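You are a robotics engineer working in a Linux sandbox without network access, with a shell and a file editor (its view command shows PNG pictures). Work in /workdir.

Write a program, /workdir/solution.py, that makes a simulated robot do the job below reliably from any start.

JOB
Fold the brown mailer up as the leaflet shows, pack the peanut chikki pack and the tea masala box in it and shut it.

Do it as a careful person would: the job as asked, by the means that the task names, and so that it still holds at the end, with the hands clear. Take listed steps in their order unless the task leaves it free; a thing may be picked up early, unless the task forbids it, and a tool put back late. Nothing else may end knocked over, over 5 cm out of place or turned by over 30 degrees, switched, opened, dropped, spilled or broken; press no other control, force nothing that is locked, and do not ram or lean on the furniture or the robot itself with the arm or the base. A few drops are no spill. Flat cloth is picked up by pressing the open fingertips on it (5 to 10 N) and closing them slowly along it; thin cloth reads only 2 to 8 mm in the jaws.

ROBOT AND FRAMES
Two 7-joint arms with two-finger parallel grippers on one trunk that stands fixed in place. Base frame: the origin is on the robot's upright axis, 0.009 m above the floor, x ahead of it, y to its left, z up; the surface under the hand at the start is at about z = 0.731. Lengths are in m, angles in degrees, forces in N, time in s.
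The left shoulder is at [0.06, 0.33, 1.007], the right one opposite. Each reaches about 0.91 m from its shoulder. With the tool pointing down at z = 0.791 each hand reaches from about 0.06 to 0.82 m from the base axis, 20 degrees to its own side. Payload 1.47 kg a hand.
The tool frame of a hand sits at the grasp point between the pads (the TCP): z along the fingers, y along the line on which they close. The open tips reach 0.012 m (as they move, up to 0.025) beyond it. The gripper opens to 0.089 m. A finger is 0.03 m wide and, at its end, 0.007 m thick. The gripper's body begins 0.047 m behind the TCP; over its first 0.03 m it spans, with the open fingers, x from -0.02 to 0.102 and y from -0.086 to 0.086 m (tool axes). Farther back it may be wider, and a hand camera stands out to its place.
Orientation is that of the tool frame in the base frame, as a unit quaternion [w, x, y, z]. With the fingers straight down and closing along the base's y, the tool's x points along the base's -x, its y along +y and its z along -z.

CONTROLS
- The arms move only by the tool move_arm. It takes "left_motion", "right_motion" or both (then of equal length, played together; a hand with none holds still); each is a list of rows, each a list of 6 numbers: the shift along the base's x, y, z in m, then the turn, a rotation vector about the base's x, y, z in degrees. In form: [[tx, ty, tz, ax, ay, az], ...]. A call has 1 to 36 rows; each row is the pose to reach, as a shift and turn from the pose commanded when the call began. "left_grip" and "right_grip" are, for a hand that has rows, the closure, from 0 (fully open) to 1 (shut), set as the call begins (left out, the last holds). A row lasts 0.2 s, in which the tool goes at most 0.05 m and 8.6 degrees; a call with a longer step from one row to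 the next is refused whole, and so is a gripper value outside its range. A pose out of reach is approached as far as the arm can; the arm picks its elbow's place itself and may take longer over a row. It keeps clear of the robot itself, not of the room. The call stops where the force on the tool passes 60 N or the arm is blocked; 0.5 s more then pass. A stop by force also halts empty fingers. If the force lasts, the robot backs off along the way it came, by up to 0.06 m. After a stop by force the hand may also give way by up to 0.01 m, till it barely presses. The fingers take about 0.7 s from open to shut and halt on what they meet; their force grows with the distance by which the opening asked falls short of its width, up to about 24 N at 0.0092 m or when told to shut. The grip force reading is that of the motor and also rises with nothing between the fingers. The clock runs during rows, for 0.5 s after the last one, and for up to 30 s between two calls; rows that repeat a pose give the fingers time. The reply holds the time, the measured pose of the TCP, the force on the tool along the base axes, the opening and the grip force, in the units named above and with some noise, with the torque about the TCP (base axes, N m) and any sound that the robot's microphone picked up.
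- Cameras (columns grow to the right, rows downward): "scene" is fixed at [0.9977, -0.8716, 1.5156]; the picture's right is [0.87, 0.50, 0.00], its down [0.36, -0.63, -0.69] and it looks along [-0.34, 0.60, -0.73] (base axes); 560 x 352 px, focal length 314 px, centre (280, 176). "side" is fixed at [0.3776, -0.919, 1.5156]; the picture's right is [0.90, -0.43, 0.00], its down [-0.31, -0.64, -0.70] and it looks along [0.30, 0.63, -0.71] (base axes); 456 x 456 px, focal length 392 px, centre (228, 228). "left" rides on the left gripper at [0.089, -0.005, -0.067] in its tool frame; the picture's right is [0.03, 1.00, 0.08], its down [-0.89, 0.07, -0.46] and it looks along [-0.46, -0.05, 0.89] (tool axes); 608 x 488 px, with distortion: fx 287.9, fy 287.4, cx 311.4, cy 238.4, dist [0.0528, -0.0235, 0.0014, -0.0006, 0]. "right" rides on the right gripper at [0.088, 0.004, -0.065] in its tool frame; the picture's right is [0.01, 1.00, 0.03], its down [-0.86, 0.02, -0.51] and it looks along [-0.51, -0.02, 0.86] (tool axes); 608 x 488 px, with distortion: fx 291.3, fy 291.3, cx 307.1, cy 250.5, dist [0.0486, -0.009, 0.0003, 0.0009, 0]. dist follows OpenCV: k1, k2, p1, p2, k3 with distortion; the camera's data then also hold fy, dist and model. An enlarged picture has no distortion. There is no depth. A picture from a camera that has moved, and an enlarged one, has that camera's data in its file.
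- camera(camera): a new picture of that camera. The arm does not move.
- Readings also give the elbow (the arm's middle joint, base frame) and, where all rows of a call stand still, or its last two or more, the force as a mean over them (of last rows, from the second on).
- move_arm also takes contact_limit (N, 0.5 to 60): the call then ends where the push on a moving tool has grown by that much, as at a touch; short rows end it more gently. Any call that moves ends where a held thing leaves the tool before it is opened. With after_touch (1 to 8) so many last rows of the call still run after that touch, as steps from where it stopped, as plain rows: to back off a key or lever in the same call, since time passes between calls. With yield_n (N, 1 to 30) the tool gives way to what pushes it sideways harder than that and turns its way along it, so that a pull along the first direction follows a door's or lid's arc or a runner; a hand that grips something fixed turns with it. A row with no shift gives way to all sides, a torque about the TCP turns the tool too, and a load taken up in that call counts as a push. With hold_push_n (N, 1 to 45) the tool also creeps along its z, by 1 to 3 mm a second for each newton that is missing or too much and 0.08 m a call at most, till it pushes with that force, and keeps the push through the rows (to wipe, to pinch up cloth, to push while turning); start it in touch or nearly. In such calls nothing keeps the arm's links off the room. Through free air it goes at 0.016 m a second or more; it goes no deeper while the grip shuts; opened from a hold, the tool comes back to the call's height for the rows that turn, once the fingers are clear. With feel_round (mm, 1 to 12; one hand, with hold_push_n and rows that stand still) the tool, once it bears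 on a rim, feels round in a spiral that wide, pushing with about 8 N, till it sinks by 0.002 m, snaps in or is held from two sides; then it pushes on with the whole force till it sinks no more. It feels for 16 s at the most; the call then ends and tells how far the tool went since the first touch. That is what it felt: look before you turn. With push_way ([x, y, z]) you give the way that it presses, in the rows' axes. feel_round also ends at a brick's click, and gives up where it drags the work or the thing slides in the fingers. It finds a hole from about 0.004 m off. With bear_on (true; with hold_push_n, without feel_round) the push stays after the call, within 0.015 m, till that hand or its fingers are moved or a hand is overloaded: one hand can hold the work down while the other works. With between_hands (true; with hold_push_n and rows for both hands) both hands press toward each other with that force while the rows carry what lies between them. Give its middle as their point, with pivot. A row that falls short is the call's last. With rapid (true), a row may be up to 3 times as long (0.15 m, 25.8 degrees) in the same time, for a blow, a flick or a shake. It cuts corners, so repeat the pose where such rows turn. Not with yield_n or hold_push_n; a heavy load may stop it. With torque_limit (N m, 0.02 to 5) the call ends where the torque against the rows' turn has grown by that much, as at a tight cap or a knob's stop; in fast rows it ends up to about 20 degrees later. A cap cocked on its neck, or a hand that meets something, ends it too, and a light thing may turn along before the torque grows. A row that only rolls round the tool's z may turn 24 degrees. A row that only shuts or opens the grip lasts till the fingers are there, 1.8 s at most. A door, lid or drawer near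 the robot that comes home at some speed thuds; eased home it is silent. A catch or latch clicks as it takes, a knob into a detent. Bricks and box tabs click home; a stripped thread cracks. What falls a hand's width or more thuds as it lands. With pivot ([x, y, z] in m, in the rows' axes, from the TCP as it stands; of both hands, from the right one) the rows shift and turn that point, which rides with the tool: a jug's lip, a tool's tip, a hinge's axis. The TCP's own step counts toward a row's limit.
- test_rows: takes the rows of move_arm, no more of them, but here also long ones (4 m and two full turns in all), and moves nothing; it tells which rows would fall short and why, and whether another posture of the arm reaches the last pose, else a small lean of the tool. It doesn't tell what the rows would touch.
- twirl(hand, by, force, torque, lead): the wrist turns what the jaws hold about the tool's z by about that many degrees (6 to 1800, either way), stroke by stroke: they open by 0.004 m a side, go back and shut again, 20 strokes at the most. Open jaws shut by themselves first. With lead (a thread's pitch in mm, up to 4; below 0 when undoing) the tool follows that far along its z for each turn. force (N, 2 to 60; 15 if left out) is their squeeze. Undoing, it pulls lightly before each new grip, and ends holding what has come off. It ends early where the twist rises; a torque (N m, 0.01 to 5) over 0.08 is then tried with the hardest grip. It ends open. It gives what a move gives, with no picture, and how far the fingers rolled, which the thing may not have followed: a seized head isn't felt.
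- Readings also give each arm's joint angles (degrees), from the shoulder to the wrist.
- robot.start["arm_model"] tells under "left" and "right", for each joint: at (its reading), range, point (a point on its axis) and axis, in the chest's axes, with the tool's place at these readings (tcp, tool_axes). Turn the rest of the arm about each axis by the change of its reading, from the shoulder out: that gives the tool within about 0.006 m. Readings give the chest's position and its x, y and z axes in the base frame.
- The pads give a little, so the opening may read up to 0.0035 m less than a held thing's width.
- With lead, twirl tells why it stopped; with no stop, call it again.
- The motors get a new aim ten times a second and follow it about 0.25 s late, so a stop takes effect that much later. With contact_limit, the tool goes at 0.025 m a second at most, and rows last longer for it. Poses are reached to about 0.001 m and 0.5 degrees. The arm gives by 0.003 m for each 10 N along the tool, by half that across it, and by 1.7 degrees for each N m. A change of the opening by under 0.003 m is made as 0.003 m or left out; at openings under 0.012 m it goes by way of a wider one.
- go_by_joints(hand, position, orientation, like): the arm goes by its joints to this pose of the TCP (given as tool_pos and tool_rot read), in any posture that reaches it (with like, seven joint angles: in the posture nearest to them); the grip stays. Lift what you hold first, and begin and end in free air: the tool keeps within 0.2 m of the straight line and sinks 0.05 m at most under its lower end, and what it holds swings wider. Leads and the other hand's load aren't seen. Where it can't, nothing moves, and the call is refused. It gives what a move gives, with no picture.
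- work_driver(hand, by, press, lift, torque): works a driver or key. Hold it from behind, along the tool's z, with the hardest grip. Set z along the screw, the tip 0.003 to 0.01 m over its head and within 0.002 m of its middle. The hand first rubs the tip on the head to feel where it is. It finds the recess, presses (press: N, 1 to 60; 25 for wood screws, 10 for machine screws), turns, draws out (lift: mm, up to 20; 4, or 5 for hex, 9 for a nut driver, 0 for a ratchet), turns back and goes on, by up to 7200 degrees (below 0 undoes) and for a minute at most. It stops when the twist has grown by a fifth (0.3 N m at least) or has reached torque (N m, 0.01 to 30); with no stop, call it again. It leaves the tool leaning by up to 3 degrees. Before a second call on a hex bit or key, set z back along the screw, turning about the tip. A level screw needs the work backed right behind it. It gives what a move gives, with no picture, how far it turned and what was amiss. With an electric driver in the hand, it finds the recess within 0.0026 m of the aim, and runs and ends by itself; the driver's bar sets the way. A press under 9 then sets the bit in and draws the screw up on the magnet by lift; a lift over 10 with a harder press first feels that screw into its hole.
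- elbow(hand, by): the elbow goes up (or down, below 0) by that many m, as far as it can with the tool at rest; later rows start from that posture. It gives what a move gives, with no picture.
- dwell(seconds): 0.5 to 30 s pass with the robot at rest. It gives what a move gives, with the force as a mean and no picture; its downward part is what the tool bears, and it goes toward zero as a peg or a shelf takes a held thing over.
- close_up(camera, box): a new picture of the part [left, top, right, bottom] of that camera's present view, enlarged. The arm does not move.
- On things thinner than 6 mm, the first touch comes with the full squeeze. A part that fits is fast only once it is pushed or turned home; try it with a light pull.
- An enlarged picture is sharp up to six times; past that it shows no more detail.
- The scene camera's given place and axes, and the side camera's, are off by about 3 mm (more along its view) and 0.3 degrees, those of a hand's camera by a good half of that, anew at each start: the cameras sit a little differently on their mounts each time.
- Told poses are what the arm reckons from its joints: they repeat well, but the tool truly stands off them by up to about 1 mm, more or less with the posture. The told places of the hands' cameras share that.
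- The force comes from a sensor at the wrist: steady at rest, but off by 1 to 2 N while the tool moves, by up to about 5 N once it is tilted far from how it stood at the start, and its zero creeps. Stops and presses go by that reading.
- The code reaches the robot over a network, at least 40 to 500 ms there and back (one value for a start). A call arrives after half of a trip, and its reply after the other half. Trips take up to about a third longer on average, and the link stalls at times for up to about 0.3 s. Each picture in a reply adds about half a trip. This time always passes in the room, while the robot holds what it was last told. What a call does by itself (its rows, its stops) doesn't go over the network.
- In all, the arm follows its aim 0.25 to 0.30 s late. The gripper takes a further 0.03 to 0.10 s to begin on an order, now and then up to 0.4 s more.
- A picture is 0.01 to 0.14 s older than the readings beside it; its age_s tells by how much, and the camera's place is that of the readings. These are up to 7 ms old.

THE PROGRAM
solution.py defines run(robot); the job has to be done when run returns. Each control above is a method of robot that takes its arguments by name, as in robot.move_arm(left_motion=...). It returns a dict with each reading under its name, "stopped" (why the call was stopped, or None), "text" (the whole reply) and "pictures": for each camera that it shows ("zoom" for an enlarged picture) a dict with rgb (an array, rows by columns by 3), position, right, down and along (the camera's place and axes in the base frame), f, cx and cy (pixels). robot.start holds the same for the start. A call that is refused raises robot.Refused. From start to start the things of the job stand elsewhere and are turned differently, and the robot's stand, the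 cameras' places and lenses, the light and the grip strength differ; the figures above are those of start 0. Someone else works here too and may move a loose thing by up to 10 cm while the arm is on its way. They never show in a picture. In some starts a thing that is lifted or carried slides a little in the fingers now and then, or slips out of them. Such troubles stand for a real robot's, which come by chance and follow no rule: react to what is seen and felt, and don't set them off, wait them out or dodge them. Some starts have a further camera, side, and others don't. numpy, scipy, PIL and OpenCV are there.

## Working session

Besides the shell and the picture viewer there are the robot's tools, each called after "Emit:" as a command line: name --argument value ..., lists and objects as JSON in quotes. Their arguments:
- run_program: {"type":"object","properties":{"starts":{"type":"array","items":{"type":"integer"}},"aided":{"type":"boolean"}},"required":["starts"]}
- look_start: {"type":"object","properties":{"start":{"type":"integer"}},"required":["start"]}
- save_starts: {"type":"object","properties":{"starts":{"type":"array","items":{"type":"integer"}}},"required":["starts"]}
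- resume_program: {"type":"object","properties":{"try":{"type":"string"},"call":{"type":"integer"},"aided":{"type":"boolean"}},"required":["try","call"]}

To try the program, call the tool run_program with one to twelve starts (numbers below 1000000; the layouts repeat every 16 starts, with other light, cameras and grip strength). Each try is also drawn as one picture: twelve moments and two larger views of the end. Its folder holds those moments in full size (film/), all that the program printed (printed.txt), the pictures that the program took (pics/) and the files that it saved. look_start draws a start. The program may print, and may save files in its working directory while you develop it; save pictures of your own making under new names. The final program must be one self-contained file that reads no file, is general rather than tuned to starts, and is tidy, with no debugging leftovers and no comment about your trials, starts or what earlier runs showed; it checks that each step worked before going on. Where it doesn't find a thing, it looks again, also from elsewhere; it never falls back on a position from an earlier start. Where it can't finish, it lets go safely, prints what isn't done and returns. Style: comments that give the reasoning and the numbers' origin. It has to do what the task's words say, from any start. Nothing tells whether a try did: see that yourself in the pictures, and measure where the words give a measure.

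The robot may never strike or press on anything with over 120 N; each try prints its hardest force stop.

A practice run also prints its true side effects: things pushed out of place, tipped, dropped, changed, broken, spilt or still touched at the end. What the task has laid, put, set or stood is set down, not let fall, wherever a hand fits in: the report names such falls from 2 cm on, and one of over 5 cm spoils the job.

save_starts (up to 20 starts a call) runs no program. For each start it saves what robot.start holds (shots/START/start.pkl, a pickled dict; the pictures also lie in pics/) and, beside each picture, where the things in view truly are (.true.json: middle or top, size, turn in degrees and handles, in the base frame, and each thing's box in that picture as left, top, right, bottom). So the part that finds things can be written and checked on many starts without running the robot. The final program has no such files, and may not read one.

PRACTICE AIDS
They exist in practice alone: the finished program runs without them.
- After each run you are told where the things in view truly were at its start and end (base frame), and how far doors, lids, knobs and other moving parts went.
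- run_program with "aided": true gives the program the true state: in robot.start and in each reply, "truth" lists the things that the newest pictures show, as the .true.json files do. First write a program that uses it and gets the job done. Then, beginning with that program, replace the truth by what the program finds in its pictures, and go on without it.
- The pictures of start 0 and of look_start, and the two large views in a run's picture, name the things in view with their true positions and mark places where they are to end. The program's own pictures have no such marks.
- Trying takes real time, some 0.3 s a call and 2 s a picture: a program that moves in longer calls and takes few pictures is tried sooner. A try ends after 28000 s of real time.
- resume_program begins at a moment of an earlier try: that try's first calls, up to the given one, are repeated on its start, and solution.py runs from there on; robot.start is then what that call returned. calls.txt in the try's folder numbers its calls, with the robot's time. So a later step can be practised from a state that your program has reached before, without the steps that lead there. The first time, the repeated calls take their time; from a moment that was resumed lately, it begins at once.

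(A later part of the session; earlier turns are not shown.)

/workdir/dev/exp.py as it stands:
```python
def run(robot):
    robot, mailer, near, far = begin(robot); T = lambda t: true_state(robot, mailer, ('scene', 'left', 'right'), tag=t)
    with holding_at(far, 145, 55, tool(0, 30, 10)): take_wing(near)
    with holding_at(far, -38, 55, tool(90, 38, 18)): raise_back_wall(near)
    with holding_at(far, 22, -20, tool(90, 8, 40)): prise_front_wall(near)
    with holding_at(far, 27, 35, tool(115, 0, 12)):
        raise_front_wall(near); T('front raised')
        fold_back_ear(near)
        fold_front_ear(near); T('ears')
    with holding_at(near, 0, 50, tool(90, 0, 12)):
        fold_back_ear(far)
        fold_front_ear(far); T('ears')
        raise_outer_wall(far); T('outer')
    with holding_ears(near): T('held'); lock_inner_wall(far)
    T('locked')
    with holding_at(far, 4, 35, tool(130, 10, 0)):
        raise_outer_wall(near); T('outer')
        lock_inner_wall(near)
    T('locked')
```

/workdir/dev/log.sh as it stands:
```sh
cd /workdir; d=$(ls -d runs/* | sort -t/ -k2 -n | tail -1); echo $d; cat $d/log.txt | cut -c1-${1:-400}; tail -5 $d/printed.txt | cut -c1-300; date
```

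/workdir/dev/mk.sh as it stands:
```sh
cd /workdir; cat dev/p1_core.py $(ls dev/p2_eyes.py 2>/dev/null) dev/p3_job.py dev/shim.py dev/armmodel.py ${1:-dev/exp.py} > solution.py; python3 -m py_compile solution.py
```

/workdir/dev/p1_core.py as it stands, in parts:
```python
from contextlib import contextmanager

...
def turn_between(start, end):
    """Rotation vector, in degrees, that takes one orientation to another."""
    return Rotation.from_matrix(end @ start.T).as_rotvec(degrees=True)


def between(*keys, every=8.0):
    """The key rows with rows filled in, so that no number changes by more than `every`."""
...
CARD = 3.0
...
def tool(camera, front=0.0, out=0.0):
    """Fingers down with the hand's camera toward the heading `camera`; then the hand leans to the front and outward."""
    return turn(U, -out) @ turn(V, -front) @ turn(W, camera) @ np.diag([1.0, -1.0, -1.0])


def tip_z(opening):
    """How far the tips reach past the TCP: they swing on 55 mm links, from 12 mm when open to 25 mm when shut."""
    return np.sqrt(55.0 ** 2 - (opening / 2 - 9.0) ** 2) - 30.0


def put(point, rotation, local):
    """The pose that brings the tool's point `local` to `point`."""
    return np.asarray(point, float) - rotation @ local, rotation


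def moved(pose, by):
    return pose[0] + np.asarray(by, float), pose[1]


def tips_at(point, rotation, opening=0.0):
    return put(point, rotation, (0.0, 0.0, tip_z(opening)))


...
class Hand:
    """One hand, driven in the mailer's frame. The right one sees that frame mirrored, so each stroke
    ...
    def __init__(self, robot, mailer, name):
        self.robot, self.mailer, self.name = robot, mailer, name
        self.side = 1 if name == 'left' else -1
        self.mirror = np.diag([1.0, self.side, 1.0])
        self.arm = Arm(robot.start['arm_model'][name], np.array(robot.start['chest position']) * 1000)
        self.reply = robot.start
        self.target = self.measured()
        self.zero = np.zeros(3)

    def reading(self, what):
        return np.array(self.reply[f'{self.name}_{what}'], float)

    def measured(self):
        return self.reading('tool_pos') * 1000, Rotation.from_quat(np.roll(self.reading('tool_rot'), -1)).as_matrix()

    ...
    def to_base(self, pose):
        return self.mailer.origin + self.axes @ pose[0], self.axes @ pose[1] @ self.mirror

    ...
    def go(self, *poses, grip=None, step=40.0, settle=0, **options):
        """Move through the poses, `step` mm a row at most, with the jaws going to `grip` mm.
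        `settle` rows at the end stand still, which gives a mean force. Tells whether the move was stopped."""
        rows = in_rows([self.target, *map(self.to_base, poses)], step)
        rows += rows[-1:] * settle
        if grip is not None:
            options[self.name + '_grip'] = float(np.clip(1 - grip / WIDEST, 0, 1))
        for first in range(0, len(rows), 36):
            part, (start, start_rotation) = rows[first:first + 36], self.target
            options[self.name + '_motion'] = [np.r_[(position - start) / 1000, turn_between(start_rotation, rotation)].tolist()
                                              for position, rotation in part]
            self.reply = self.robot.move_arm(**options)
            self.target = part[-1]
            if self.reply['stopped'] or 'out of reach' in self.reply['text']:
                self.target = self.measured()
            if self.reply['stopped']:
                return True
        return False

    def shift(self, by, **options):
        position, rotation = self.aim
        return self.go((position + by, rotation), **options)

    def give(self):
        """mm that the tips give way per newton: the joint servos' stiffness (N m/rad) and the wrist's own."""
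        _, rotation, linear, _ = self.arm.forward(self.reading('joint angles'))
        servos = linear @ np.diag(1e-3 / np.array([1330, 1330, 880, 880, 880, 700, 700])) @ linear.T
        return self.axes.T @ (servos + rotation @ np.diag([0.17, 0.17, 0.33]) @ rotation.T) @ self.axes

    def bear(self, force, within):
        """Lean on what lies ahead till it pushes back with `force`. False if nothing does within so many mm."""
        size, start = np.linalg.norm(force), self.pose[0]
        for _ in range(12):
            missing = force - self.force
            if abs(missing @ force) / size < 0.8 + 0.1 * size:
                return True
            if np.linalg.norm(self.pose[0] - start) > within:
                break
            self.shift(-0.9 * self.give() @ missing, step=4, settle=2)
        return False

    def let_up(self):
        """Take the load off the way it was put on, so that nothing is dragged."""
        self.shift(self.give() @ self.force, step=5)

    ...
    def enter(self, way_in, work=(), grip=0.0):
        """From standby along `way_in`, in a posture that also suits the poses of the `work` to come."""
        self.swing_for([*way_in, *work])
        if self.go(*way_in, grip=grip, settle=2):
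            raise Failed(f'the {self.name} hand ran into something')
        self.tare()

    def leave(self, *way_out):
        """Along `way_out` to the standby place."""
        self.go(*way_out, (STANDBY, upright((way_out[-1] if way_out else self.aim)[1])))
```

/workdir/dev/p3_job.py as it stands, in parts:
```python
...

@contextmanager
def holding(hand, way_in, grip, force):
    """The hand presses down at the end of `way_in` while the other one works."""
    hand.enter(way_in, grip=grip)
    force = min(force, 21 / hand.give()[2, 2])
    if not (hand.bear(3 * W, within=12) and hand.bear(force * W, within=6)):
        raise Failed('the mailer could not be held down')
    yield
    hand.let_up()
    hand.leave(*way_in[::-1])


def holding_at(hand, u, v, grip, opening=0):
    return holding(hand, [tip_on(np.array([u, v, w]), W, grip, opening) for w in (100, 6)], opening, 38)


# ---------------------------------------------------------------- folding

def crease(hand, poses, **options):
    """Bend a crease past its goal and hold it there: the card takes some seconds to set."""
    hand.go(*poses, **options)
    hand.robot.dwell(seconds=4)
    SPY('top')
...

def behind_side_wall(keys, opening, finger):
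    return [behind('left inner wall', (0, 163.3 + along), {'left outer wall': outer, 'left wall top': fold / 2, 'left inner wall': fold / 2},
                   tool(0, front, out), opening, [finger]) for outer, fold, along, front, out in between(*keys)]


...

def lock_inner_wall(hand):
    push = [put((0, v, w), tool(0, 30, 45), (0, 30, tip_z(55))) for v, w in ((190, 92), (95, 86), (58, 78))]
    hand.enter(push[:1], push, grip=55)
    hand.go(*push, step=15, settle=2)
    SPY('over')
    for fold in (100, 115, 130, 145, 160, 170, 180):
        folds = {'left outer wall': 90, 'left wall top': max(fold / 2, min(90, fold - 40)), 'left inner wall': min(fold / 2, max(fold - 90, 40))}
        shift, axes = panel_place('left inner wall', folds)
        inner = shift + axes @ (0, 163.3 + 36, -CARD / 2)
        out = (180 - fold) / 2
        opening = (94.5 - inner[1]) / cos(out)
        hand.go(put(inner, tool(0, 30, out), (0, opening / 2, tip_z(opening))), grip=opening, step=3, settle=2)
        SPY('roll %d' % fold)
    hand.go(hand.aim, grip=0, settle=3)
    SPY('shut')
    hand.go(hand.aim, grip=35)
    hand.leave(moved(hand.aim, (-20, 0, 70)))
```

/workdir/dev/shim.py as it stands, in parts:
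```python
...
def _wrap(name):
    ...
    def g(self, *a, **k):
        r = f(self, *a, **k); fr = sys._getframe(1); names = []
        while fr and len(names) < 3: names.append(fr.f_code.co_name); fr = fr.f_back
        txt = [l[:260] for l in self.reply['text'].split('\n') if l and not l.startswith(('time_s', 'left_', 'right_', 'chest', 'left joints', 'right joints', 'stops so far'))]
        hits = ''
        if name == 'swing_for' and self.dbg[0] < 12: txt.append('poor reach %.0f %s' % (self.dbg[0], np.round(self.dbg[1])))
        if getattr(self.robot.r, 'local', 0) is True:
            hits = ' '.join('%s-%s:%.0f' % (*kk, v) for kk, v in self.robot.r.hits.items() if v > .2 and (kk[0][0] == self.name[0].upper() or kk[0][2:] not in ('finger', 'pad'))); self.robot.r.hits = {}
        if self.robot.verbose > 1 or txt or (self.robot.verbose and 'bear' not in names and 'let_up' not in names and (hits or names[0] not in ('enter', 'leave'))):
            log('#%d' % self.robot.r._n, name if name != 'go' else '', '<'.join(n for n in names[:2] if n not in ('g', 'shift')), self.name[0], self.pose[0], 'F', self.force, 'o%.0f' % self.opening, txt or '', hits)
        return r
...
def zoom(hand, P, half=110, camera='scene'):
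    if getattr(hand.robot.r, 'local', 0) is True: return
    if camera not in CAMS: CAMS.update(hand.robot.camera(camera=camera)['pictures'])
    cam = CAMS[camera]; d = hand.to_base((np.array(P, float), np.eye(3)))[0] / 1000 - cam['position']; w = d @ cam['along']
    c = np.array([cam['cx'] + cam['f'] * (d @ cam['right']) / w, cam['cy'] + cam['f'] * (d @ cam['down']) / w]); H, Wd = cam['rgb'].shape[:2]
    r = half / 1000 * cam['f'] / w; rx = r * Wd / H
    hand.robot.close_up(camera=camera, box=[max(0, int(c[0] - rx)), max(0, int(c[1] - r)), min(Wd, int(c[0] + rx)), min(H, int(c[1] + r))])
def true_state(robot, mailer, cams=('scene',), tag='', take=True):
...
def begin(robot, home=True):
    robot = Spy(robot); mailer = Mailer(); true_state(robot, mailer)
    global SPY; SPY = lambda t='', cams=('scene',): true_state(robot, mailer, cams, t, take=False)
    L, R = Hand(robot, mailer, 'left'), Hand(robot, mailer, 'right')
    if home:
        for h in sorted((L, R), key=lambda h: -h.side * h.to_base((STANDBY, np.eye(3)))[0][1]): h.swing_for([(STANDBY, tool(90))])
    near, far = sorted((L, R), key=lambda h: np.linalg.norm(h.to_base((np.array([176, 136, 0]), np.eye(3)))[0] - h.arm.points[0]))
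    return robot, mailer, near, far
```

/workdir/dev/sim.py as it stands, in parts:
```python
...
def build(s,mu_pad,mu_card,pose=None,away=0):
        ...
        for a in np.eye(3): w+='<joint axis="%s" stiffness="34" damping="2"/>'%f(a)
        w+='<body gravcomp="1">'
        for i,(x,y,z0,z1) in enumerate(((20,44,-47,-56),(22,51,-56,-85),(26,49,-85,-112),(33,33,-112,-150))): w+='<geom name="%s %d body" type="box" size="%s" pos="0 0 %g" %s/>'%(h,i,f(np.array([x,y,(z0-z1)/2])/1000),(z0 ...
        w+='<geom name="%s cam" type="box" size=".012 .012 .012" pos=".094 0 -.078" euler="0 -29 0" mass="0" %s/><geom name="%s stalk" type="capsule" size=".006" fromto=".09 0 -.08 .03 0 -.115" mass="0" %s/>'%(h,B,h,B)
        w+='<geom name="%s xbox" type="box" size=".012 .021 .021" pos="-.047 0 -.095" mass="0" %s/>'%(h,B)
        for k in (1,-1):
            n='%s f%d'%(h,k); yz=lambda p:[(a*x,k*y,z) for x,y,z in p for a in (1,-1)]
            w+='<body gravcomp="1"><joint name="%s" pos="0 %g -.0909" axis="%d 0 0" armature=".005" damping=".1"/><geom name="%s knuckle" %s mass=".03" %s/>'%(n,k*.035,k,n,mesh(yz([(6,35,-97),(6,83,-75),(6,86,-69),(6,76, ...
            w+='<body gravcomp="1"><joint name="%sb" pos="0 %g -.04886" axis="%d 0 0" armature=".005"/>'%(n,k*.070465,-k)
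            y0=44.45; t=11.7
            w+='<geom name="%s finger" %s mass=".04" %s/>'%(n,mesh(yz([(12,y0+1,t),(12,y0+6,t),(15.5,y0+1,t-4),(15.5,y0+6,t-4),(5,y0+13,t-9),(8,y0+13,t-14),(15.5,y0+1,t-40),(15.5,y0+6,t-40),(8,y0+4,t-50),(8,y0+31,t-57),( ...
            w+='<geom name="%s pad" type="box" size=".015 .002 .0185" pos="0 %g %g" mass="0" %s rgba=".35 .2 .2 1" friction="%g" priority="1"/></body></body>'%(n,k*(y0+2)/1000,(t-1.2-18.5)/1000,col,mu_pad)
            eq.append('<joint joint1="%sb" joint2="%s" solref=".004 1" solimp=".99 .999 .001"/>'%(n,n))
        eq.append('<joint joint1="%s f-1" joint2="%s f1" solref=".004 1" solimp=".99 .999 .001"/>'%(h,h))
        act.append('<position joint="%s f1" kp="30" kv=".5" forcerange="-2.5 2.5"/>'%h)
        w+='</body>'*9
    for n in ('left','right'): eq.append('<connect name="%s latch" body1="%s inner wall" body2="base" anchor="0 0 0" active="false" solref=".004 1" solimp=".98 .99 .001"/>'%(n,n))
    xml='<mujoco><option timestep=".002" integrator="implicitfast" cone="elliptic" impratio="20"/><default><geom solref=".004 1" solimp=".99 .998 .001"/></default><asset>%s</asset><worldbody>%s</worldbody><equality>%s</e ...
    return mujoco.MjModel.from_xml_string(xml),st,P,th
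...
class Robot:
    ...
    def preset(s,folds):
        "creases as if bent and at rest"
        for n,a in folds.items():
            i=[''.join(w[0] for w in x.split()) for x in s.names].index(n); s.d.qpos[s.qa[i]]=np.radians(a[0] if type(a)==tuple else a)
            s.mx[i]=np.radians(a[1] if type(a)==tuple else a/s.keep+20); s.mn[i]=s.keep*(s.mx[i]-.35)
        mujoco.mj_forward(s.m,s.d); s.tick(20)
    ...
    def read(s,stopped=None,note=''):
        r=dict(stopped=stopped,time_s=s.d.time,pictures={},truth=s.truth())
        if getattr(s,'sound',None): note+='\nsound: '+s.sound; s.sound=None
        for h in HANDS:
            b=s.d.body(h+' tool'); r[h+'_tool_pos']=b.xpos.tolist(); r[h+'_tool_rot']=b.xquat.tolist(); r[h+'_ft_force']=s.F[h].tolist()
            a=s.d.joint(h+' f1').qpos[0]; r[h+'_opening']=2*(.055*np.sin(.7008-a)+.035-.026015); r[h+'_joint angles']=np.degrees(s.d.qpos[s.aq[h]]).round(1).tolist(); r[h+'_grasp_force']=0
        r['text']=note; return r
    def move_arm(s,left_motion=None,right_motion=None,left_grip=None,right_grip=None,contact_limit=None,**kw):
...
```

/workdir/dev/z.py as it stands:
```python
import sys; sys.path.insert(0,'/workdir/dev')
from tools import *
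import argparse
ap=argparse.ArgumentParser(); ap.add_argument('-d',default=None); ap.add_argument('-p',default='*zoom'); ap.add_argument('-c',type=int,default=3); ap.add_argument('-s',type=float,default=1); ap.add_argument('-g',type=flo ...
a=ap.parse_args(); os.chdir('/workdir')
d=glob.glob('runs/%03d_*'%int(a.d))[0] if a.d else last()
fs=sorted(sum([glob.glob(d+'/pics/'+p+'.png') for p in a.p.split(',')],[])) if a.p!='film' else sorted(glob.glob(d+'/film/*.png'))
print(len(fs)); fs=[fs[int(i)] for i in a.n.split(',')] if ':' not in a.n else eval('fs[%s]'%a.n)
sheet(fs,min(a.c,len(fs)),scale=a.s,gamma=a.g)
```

View /workdir/dev/a.png

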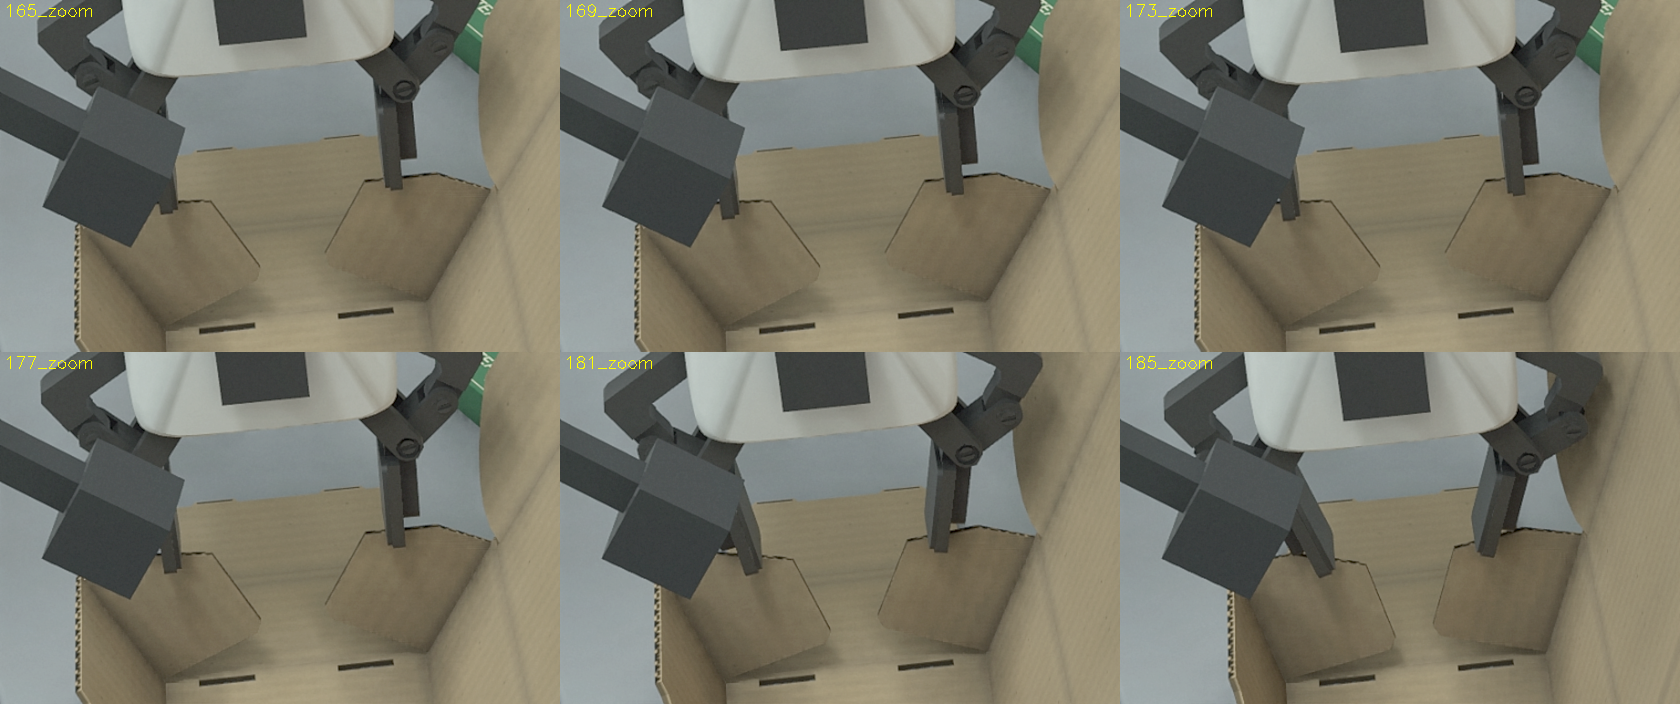

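```bash
cd /workdir
tail -3 runs/022_start2/calls.txt | cut -c1-200; cat > dev/exp3.py <<'EOF'
def run(robot):
    robot, mailer, near, far = begin(robot, False); T = lambda t: true_state(robot, mailer, ('scene', 'left', 'right'), tag=t); T('')
    robot.verbose = 2
    near.shift(120 * W); near.leave(); T('out')
    hand = far
    pose = tips_at((0, 87.5, 65), tool(90), 85)
    hand.enter([moved(pose, (-50, 0, 90)), moved(pose, 4 * W)], grip=85)
    for d in (-10, -14, -18, -22, -25):
        hand.go(moved(pose, d * W), step=3, settle=2)
        SPY('', ('scene','left')); zoom(hand, (0, 90, 70), 70, 'side')
    hand = near
    pose = tips_at((10, 89.5, 20), tool(0, 38), 3)
    hand.enter([moved(pose, (-60, 0, 80)), pose], grip=24)
    hand.go(pose, grip=0, settle=2); SPY('pinched'); zoom(hand, (0, 90, 70), 70)
    hand.bear(22 * W, within=9); SPY('borne'); 
    far.leave(moved(far.aim, (0, 0, 35)), moved(far.aim, (-50, 0, 110))); T('held'); zoom(hand, (0, 50, 50), 90)
EOF
sh dev/mk.sh dev/exp3.py; ls shots/2/pics
```

```text
151 304.9 s camera
152 305.1 s camera
153 305.3 s close_up
000_left.json
000_left.png
000_left.true.json
000_right.json
000_right.png
000_right.true.json
000_scene.json
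000_scene.png
000_scene.true.json
000_side.json
000_side.png
000_side.true.json
```

Emit:
resume_program --try "018_start2" --call 119 --aided true

```text
start 2: the program ran to its end; ended at 325 s after 45 calls; force stops 0; side effects: parcel left front ear is still touched; parcel left back ear is still touched; parcel front is still touched; picture: runs/023_start2/film.png
truly, at the start (base frame, m): brown mailer middle [0.557, 0.119, 0.751], turned -94.0 degrees; peanut chikki pack middle [0.634, -0.141, 0.759], turned -95.0 degrees; brown mailer inside top [0.561, 0.119, 0.753], turned -94.0 degrees; tea masala box middle [0.699, 0.386, 0.76], turned -72.0 degrees; brown mailer right front ear middle [0.464, 0.012, 0.751], turned to -0.0 degrees (shut 90.0, open 0.0); brown mailer right inner wall middle [0.542, -0.074, 0.751], turned to 0.0 degrees (shut 90.0, open 0.0); brown mailer right wall top middle [0.545, -0.04, 0.751], turned to 0.0 degrees (shut 90.0, open 0.0); brown mailer right outer wall middle [0.547, -0.005, 0.751], turned to -0.0 degrees (shut 90.0, open 0.0); brown mailer front wall middle [0.472, 0.126, 0.751], turned to -0.0 degrees (shut 90.0, open 0.0); brown mailer right back ear middle [0.632, 0.0, 0.751], turned to 0.0 degrees (shut 90.0, open 0.0); brown mailer left front ear middle [0.481, 0.239, 0.751], turned to -0.0 degrees (shut 90.0, open 0.0); brown mailer left inner wall middle [0.571, 0.313, 0.751], turned to 0.0 degrees (shut 90.0, open 0.0); brown mailer left wall top middle [0.568, 0.279, 0.751], turned to 0.0 degrees (shut 90.0, open 0.0); brown mailer left outer wall middle [0.566, 0.244, 0.751], turned to -0.0 degrees (shut 90.0, open 0.0); brown mailer back wall middle [0.642, 0.113, 0.751], turned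 to -0.0 degrees (shut 90.0, open 0.0); brown mailer right lid wing middle [0.718, 0.002, 0.751], turned to 0.0 degrees (shut 90.0, open 0.0)
truly, at the end (base frame, m): brown mailer middle [0.556, 0.118, 0.751], turned -96.0 degrees; peanut chikki pack middle [0.634, -0.141, 0.759], turned -95.0 degrees; brown mailer inside top [0.56, 0.117, 0.753], turned -96.0 degrees; tea masala box middle [0.699, 0.386, 0.76], turned -72.0 degrees; brown mailer left front ear middle [0.534, 0.21, 0.782], turned to 90.1 degrees (shut 90.0, open 0.0); brown mailer left back ear middle [0.602, 0.203, 0.786], turned to 90.0 degrees (shut 90.0, open 0.0); brown mailer right inner wall middle [0.543, -0.009, 0.84], turned to 18.7 degrees (shut 90.0, open 0.0); brown mailer left outer wall middle [0.568, 0.242, 0.751], turned to 0.0 degrees (shut 90.0, open 0.0); brown mailer right wall top middle [0.543, -0.012, 0.806], turned to 23.9 degrees (shut 90.0, open 0.0); brown mailer left wall top middle [0.572, 0.277, 0.751], turned to -0.0 degrees (shut 90.0, open 0.0); brown mailer right front ear middle [0.516, 0.033, 0.782], turned to 94.3 degrees (shut 90.0, open 0.0); brown mailer right outer wall middle [0.545, 0.007, 0.777], turned to 54.2 degrees (shut 90.0, open 0.0); brown mailer right back ear middle [0.584, 0.026, 0.786], turned to 93.6 degrees (shut 90.0, open 0.0); brown mailer right lid wing middle [0.627, 0.005, 0.864], turned to -1.1 degrees (shut 90.0, open 0.0); brown mailer front wall middle [0.501, 0.123, 0.783], turned to 88.9 degrees (shut 90.0, open 0.0); brown mailer left inner wall middle [0.575, 0.311, 0.751], turned to -0.0 degrees (shut 90.0, open 0.0)
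truly, parts that move: brown mailer right front ear turns from 90 (shut) to 0 (open) degrees: -0 at the start, -0 to 99.2 on the way, 94.3 at the end; brown mailer right inner wall turns from 90 (shut) to 0 (open) degrees: 0 at the start, 0 to 18.7 on the way, 18.7 at the end; brown mailer right wall top turns from 90 (shut) to 0 (open) degrees: 0 at the start, 0 to 23.9 on the way, 23.9 at the end; brown mailer right outer wall turns from 90 (shut) to 0 (open) degrees: -0 at the start, -0 to 54.5 on the way, 54.2 at the end; brown mailer front wall turns from 90 (shut) to 0 (open) degrees: -0 at the start, -0 to 88.9 on the way, 88.9 at the end; brown mailer right back ear turns from 90 (shut) to 0 (open) degrees: 0 at the start, 0 to 97.2 on the way, 93.6 at the end; brown mailer left front ear turns from 90 (shut) to 0 (open) degrees: -0 at the start, -0 to 90.9 on the way, 90.1 at the end; brown mailer left inner wall turns from 90 (shut) to 0 (open) degrees: 0 at the start, 0 to 0 on the way, -0 at the end
```

```bash
cd /workdir; sh dev/log.sh 200; python3 dev/z.py -c 4 -s .8
```

```text
runs/023_start2
  TRUTH  #2 bw=60 fw=64 lbe=91 lfe=91 llw=26 rbe=94 rfe=95 riw=19 row=54 rwt=24 | [558.8 117.4 749.5] -6.1
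  TRUTH  #5 bw=60 fw=64 lbe=91 lfe=91 llw=26 rbe=94 rfe=95 riw=19 row=54 rwt=24 | [558.8 117.4 749.5] -6.1
#6  run l [-10.6  55.8 130.2] F [ 0.4 -0.3 -0.5] o0  
#7  leave<run l [-138.1  259.4  211.7] F [ 0.4 -0.7  0.2] o0  
  TRUTH out #10 fw=64 lbe=91 lfe=91 llw=26 rbe=94 rfe=95 riw=19 row=54 rwt=24 | [555.6 117.8 749.5] -5.7
#11 swing_for enter<run r [-129.7  259.7  229.8] F [ 0.1 -0.1  0. ] o60  
#12  enter<run r [ 0.5 87.9 81.9] F [ 0.2 -0.1  0.3] o85  
#13  run<<module> r [ 1.5 86.4 72.5] F [0.  0.5 5.1] o86  
  TRUTH  #15 bw=71 fw=76 lbe=91 lfe=91 rbe=95 rfe=96 riw=19 row=54 rwt=24 | [555.6 117.6 749.5] -5.9
#18  run<<module> r [ 1.9 86.4 68.9] F [0.1 0.5 5.2] o86  
  TRUTH  #20 bw=75 fw=81 lbe=91 lfe=91 rbe=95 rfe=96 riw=19 row=54 rwt=24 | [555.6 117.6 749.5] -5.9
#22  run<<module> r [ 2.5 86.2 67.2] F [0.5 0.6 8.6] o87  
  TRUTH  #24 bw=75 fw=82 lbe=91 lfe=91 l=-2 rbe=96 rfe=96 riw=19 row=54 rwt=24 | [555.6 117.6 749.5] -5.9
#26  run<<module> r [ 3.  85.4 65.8] F [ 0.6  1.4 11.1] o87  
  TRUTH  #28 bw=75 fw=85 lbe=91 lfe=91 l=-5 rbe=96 rfe=98 riw=19 row=54 rwt=24 | [555.6 117.6 749.5] -5.9
#30  run<<module> r [ 4.5 85.6 64.7] F [ 0.7  1.1 13.8] o88  
  TRUTH  #32 bw=75 fw=87 lbe=91 lfe=91 l=-6 rbe=96 rfe=98 riw=19 row=54 rwt=24 | [555.6 117.6 749.5] -5.9
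#34 swing_for enter<run l [-129.7  259.9  230.2] F [ 0.5 -0.4  0. ] o0 ['poor reach 5 [-83. -37.  62. 128.  33.  74. -42.]'] 
#35  enter<run l [-5.2 89.3 38.9] F [ 0.2 -0.1  0. ] o24  
#36  run<<module> l [-5.3 89.9 39. ] F [0.3 1.7 0.1] o3  
  TRUTH pinched #37 bw=75 fw=88 lbe=91 lfe=91 rbe=97 rfe=98 riw=19 row=54 rwt=24 | [555.6 118.  749.5] -5.7
#39  bear l [-5.6 90.1 38.4] F [-1.9  1.2 17.1] o3  
#40  bear l [-5.9 90.4 37.7] F [-1.8 -0.1 21.5] o3  
  TRUTH borne #41 bw=76 fw=89 lbe=90 lfe=90 rbe=97 rfe=99 riw=19 row=54 rwt=24 | [555.6 117.8 749.5] -5.9
#42  leave<run r [-17.3  88.5 114.4] F [ 0.1 -0.1 -0.4] o86 ['stopped in row 3 (right hand): the held thing left the tool; the commanded pose is now the measured one'] 
  TRUTH held #45 fw=89 lbe=90 lfe=90 llw=26 rbe=94 rfe=94 riw=19 row=54 rwt=24 | [555.7 117.6 749.5] -5.9
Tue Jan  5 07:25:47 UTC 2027
7
```

View /workdir/dev/a.png

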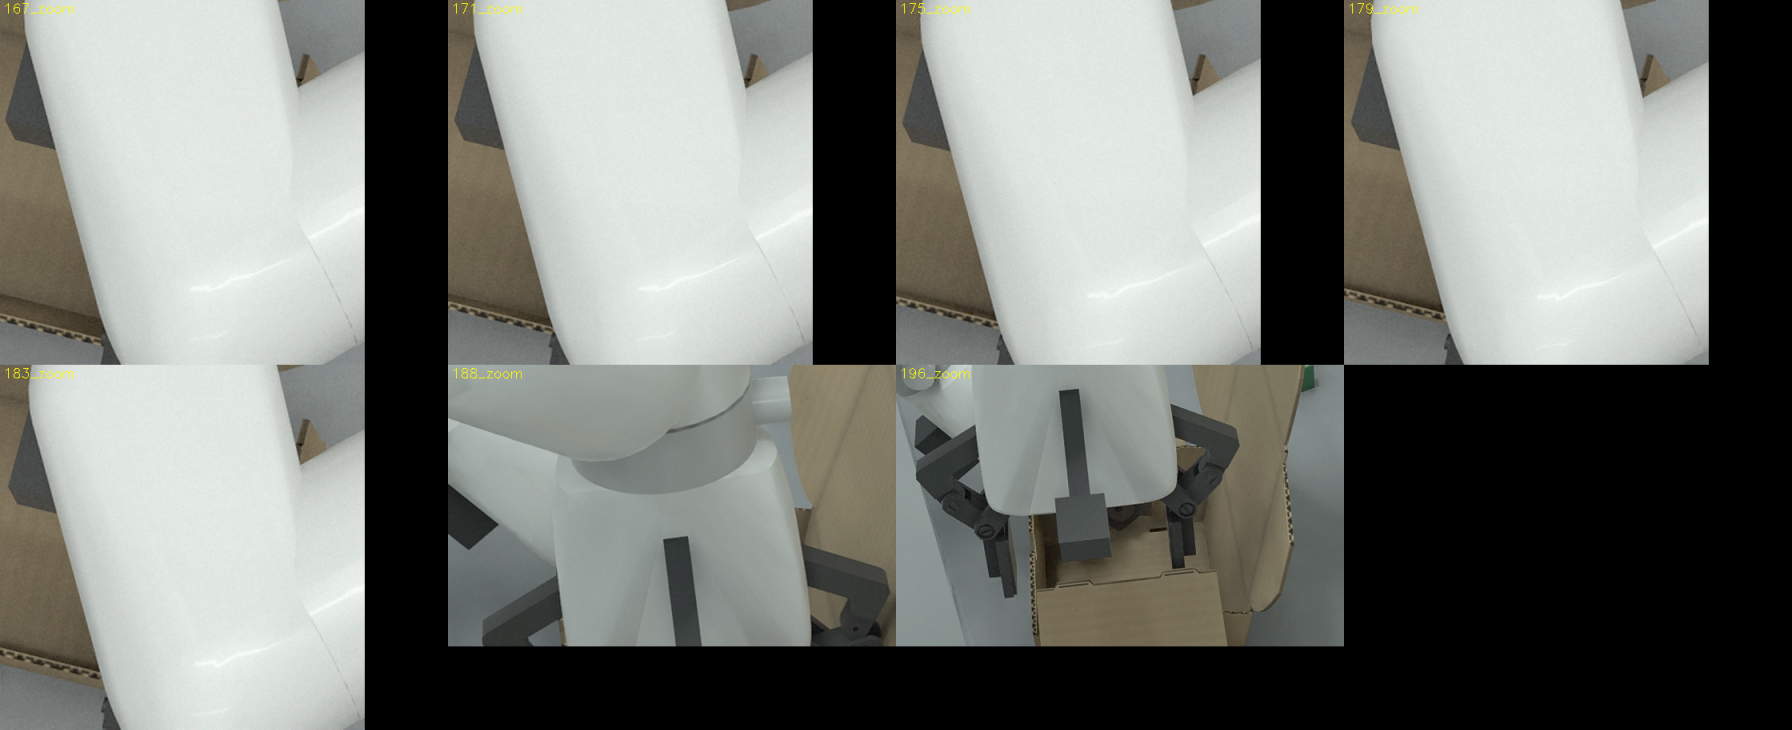

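```bash
cd /workdir; python3 - <<'EOF'
import re
s=open('dev/sim.py').read()
s=s.replace("""            y0=44.45; t=11.7
""","""            y0=44.45; t=11.7
            w+='<body gravcomp="1"><joint pos="0 %g -.034" axis="%d 0 0" range="0 45" stiffness=".1" springref="-17" armature=".002" damping=".01" solreflimit=".004 1" solimplimit=".99 .999 .001"/>'%(k*.0555,k)
""").replace("""armature=".005"/>'%(n,k*.070465,-k)""","""armature=".005"/><inertial pos="0 0 0" mass=".01" diaginertia="1e-5 1e-5 1e-5"/>'%(n,k*.070465,-k)""").replace("""priority="1"/></body></body>'""","""priority="1"/></body></body></body>'""")
open('dev/sim.py','w').write(s)

s=open('dev/p1_core.py').read()
a=s.index("        for first in range(0, len(rows), 36):"); b=s.index("    def shift(")
s=s[:a]+'''        while rows:
            part, (start, start_rotation) = rows[:36], self.target
            options[self.name + '_motion'] = [np.r_[(position - start) / 1000, turn_between(start_rotation, rotation)].tolist()
                                              for position, rotation in part]
            self.reply = self.robot.move_arm(**options)
            self.target, done = part[-1], len(part)
            if self.reply['stopped'] or 'out of reach' in self.reply['text']:
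                self.target = self.measured()
            if self.reply['stopped']:
                self.other.bear_again(self.reply)
                # Card that has touched both fingers counts as held, so sliding off it ends the call too.
                let_go = re.search(r'row (\\d+).*left the tool', self.reply['text'])
                if not let_go or self.carrying:
                    return True
                done = int(let_go[1]) - 1
            rows = rows[done:]
        return False

'''+s[b:]
s=s.replace('''        size, start = np.linalg.norm(force), self.pose[0]
''','''        size, start, self.load = np.linalg.norm(force), self.pose[0], None
''').replace('''< 0.8 + 0.1 * size:
                return True''','''< 0.8 + 0.1 * size:
                self.load = force
                return True''').replace('''    def let_up(self):
        """Take the load off the way it was put on, so that nothing is dragged."""
''','''    def bear_again(self, reply):
        """A stop of the other hand takes this one's push off as well."""
        if self.load is not None:
            self.reply = reply
            self.target = self.to_base(moved(self.pose, -self.give() @ self.force))
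            self.bear(self.load, within=10)

    def let_up(self):
        """Take the load off the way it was put on, so that nothing is dragged."""
        self.load = None
''').replace('''        self.zero = np.zeros(3)

''','''        self.zero = np.zeros(3)
        self.other, self.load, self.carrying = None, None, False

''').replace('from contextlib','import re\nfrom contextlib').replace('''        """Along `way_out` to the standby place."""
''','''        """Along `way_out` to the standby place."""
        self.load = None
''')
open('dev/p1_core.py','w').write(s)
s=open('dev/shim.py').read()
s=s.replace("Hand(robot, mailer, 'right')\n","Hand(robot, mailer, 'right'); L.other, R.other = R, L\n")
open('dev/shim.py','w').write(s)

s=open('dev/p3_job.py').read()
a=s.index("@contextmanager\ndef holding_ears"); b=s.index("def behind_side_wall")
s=s[:a]+'''@contextmanager
def holding_ears(hand):
    helper = hand.other
    front, back = (65 - 0.85 * max(2, 75 - hand.mailer.folds[wall]) for wall in ('front wall', 'back wall'))
    pressed = tips_at((0, 89, (front + back) / 2), tool(90, np.degrees((back - front) / 85)), 85)
    above = [moved(pressed, (-50, 0, 100)), moved(pressed, (0, 0, 30))]
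    helper.enter(above, [pressed], grip=85)
    helper.go(pressed, step=5); SPY('pressed')
    pinch = tips_at((4, 89.5, 27), tool(180, 15), CARD)
    way_in = [moved(pinch, (-40, 0, 110)), moved(pinch, (-12, 0, 50)), pinch]
    hand.enter(way_in, grip=24)
    hand.go(pinch, grip=0, settle=2)
    helper.leave(*above[::-1])
    hand.bear(8 * W, within=20); SPY('borne')
    hand.bear(30 * W, within=6)
    yield
    hand.let_up()
    hand.go(hand.aim, grip=24)
    hand.leave(*way_in[::-1])


'''+s[b:]
a=s.index("def lock_inner_wall")
s=s[:a]+'''def over_the_ridge(opening, out, w):
    return put((0, 94, w), tool(0, 30, out), (0, -opening / 2, tip_z(opening)))


def lock_inner_wall(hand):
    push = [moved(over_the_ridge(36, 50, 56), (0, v, w)) for v, w in ((125, 14), (35, 8))]
    roll = [over_the_ridge(36, out, w) for out, w in between((50, 56), (35, 45), (12, 28))]
    hand.enter(push[:1], push + roll, grip=36)
    hand.go(*push, roll[0], step=15, settle=2)
    SPY('over')
    hand.go(*roll, step=4, settle=2)
    SPY('roll')
    for opening, out, w in ((24, 6, 22), (14, 2, 18)):
        hand.go(over_the_ridge(opening, out, w), grip=opening, step=6, settle=2)
        SPY('roll %d' % opening)
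    hand.go(over_the_ridge(10, 0, 17), grip=0, settle=3)
    SPY('shut')
    hand.go(hand.aim, grip=30)
    hand.leave(moved(hand.aim, (-30, 0, 80)))
'''
open('dev/p3_job.py','w').write(s)
EOF
cat > dev/exp3.py <<'EOF'
def run(robot):
    loc = getattr(robot, 'local', 0) is True
    if loc: robot.preset({'bw':(60,131),'fw':(64,131),'lbe':91,'lfe':91,'rbe':94,'rfe':95,'row':54,'rwt':24,'riw':19,'llw':26})
    robot, mailer, near, far = begin(robot, loc); T = lambda t: true_state(robot, mailer, ('scene', 'left', 'right'), tag=t); T('')
    if not loc: near.shift(120 * W); near.leave(); T('out')
    with holding_ears(near):
        T('held'); zoom(near, (0, 40, 50), 90)
        lock_inner_wall(far); zoom(near, (0, 0, 50), 90)
    T('locked'); zoom(near, (0, 0, 50), 90)
EOF
sh dev/mk.sh dev/exp3.py; python3 dev/loc.py 2
```

```text
  TRUTH  #1 bw=60 fw=64 lbe=91 lfe=91 llw=26 rbe=94 rfe=95 riw=19 row=54 rwt=24 | [557. 119. 750.] -4.0
#2 swing_for begin<run l [-130.  260.  230.] F [0. 0. 0.] o89
#3 swing_for begin<run r [-130.  260.  230.] F [0. 0. 0.] o89
  TRUTH  #6 bw=60 fw=64 lbe=91 lfe=91 llw=26 rbe=94 rfe=95 riw=19 row=54 rwt=24 | [557. 119. 750.] -4.0
#9  holding_ears<__enter__ r [ 1.7 87.9 72.2] F [ 0.  -0.2  5.5] o85  R.finger-rbe:6 R.finger-rfe:7
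  TRUTH pressed #10 bw=73 fw=74 lbe=91 lfe=91 llw=26 rbe=96 rfe=95 riw=19 row=54 rwt=24 | [557. 119. 750.] -4.0
#13  holding_ears<__enter__ l [-2.3 89.7 50.7] F [-0.   0.2  0. ] o3  L.pad-lfe:3 L.pad-lbe:5
#14  leave<holding_ears r [-129.9  259.9  230. ] F [0. 0. 0.] o85  R.finger-rfe:3 R.finger-rbe:2
  TRUTH borne #16 bw=73 fw=75 lbe=90 lfe=90 llw=26 rbe=95 rfe=95 riw=19 row=54 rwt=24 | [557.  118.7 750. ] -4.0
  TRUTH held #20 bw=79 fw=77 lbe=90 lfe=90 llw=26 rbe=95 rfe=95 riw=19 row=54 rwt=24 | [556.7 118.5 750. ] -3.9
#21 swing_for enter<lock_inner_wall r [-130.   260.   230.1] F [0. 0. 0.] o85 ['poor reach 7 [-52. -43.  65. 126.  39.  78.  15.]']
#23  lock_inner_wall<run r [-11.4 102.2  85.4] F [-2.   5.1  5.3] o37  R.finger-riw:1 R.pad-riw:3 R.pad-row:5
  TRUTH over #24 bw=80 fw=78 lbe=90 lfe=90 llw=26 rbe=98 rfe=96 riw=26 row=91 rwt=33 | [556.6 118.7 750. ] -3.8
#25  lock_inner_wall<run r [ -5.4 102.   83.2] F [-1.2  0.3  2.3] o36 [' stopped force'] R.pad-row:9 R.pad-riw:4 L.fore-right fore:56
  TRUTH roll #26 bw=81 fw=78 lbe=90 lfe=90 llw=26 rbe=99 rfe=98 riw=34 row=88 rwt=45 | [557.5 118.9 750. ] -2.9
#27  lock_inner_wall<run r [  0.5 106.6  86.3] F [-1.4  0.5  3.4] o24 [' stopped force'] R.pad-riw:11 L.fore-right fore:58 R.pad-row:11
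  TRUTH roll 24 #28 bw=81 fw=78 lbe=91 lfe=89 llw=26 rbe=99 rfe=98 riw=35 row=86 rwt=48 | [560.1 119.8 750. ] -1.2
#29  lock_inner_wall<run r [  6.6 110.8  90.1] F [-2.2  1.   4.6] o15 [' stopped force'] R.pad-row:15 R.pad-riw:19 L.fore-right fore:59
  TRUTH roll 14 #30 bw=81 fw=78 lbe=91 lfe=89 llw=26 rbe=99 rfe=98 riw=31 row=84 rwt=46 | [562.4 120.7 750. ] 0.5
#31  lock_inner_wall<run r [ 11.8 113.9  92.8] F [-0.5  1.1  5.3] o0 [' stopped force'] R.pad-row:5 R.pad-riw:21 L.fore-right fore:66 R.pad-rwt:23
  TRUTH shut #32 bw=81 fw=78 lbe=92 lfe=89 llw=26 rbe=99 rfe=98 riw=20 row=81 rwt=41 | [563.9 120.5 750. ] 1.7
#33  lock_inner_wall<run r [ 11.2 114.1  90. ] F [0.1 1.1 0.8] o30  R.pad-riw:4 L.fore-right fore:1
#34  leave<lock_inner_wall r [-130.7  259.3  227. ] F [0. 0. 0.] o30  R.pad-riw:1
#36  holding_ears<__exit__ l [-4.4 92.6 40.5] F [0. 0. 0.] o24  L.pad-lfe:0 L.pad-lbe:0
  TRUTH locked #40 bw=71 fw=76 lbe=90 lfe=90 llw=26 rbe=98 rfe=98 riw=22 row=58 rwt=27 | [556.9 121.5 750. ] -4.2
t 39.660000000002505
```

```bash
cd /workdir; python3 - <<'EOF'
s=open('dev/shim.py').read()
s=s.replace("self.dbg[0] < 12:","(self.dbg[0] < 12 or self.robot.verbose > 1):")
open('dev/shim.py','w').write(s)
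EOF
sh dev/mk.sh dev/exp3.py; python3 dev/loc.py 2 v=2 until=25 "film=(25,25,1.,-150,50,1.9,(-.2,0,.2),.6,(640,512))" | grep swing; cat dev/armmodel.py | cut -c1-1500
```

```text
#2 swing_for begin<run l [-130.  260.  230.] F [0. 0. 0.] o89 ['poor reach 25 [ -7. -16.  -1. 131.  -0.  65.  78.]']
#3 swing_for begin<run r [-130.  260.  230.] F [0. 0. 0.] o89 ['poor reach 25 [ 29. -13.   0. 129.   0.  65. 124.]']
#7 swing_for enter<holding_ears r [-130.  260.  230.] F [0. 0. 0.] o89 ['poor reach 24 [ 29. -13.   0. 129.   0.  65. 124.]']
#11 swing_for enter<holding_ears l [-130.   260.   230.1] F [0. 0. 0.] o89 ['poor reach 18 [-90. -48.  63. 128.  42.  81. 132.]']
#21 swing_for enter<lock_inner_wall r [-130.   260.   230.1] F [0. 0. 0.] o85 ['poor reach 7 [-52. -43.  65. 126.  39.  78.  15.]']
ARM_MODEL = {'left': {'at': [49.91, -13.77, -22.99, 122.29, -5.65, 70.5, -150.57], 'range': [[-175.0, 175.0], [-116.0, 118.0], [-175.0, 175.0], [-3.0, 181.0], [-175.0, 175.0], [-95.0, 178.0], [-175.0, 175.0]], 'point': [[0.06, 0.33, 0.0], [0.06, 0.33, 0.0], [0.0151, 0.3833, 0.2846], [0.061, 0.3606, 0.2961], [0.3684, 0.1961, 0.2545], [0.3684, 0.1961, 0.2545], [0.4347, 0.1588, 0.1575]], 'axis': [[0.0, 0.0, -1.0], [0.765, 0.644, 0.0], [0.1533, -0.1821, -0.9713], [0.46, 0.883, -0.0929], [-0.8212, 0.4629, 0.3336], [0.491, 0.8712, -0.0001], [-0.0002, 0.0002, 1.0]], 'slides': [False, False, False, False, False, False, False], 'tcp': [0.4347, 0.1588, 0.0077], 'tool_axes': [[-1.0, -0.0003, -0.0002], [-0.0003, 1.0, -0.0002], [0.0002, -0.0002, -1.0]]}, 'right': {'at': [97.48, -28.65, -75.25, 111.2, -28.37, 78.32, -149.74], 'range': [[-175.0, 175.0], [-116.0, 118.0], [-175.0, 175.0], [-3.0, 181.0], [-175.0, 175.0], [-95.0, 178.0], [-175.0, 175.0]], 'point': [[0.06, -0.33, 0.0], [0.06, -0.33, 0.0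], [0.0783, -0.4693, 0.2571], [0.1271, -0.451, 0.2635], [0.4468, -0.3058, 0.2606], [0.4468, -0.3058, 0.2606], [0.5123, -0.2675, 0.1635]], 'axis': [[0.0, 0.0, 1.0], [-0.9915, -0.1302, 0.0], [0.0624, -0.4754, 0.8776], [-0.3629, 0.8083, 0.4636], [0.8442, 0.4958, -0.2036], [-0.5068, 0.8621, -0.0019], [0.0, -0.0022, -1.0]], 'slides': [False, False, False, False, False, False, False], 'tcp': [0.5123, -0.2679, 0.0137], 'tool_axes': [[-1.0, -0.0033, 0.0], [-0.0032, 1.0, -0.0022], [0.0, -0.0022, -1.0]]}}
```

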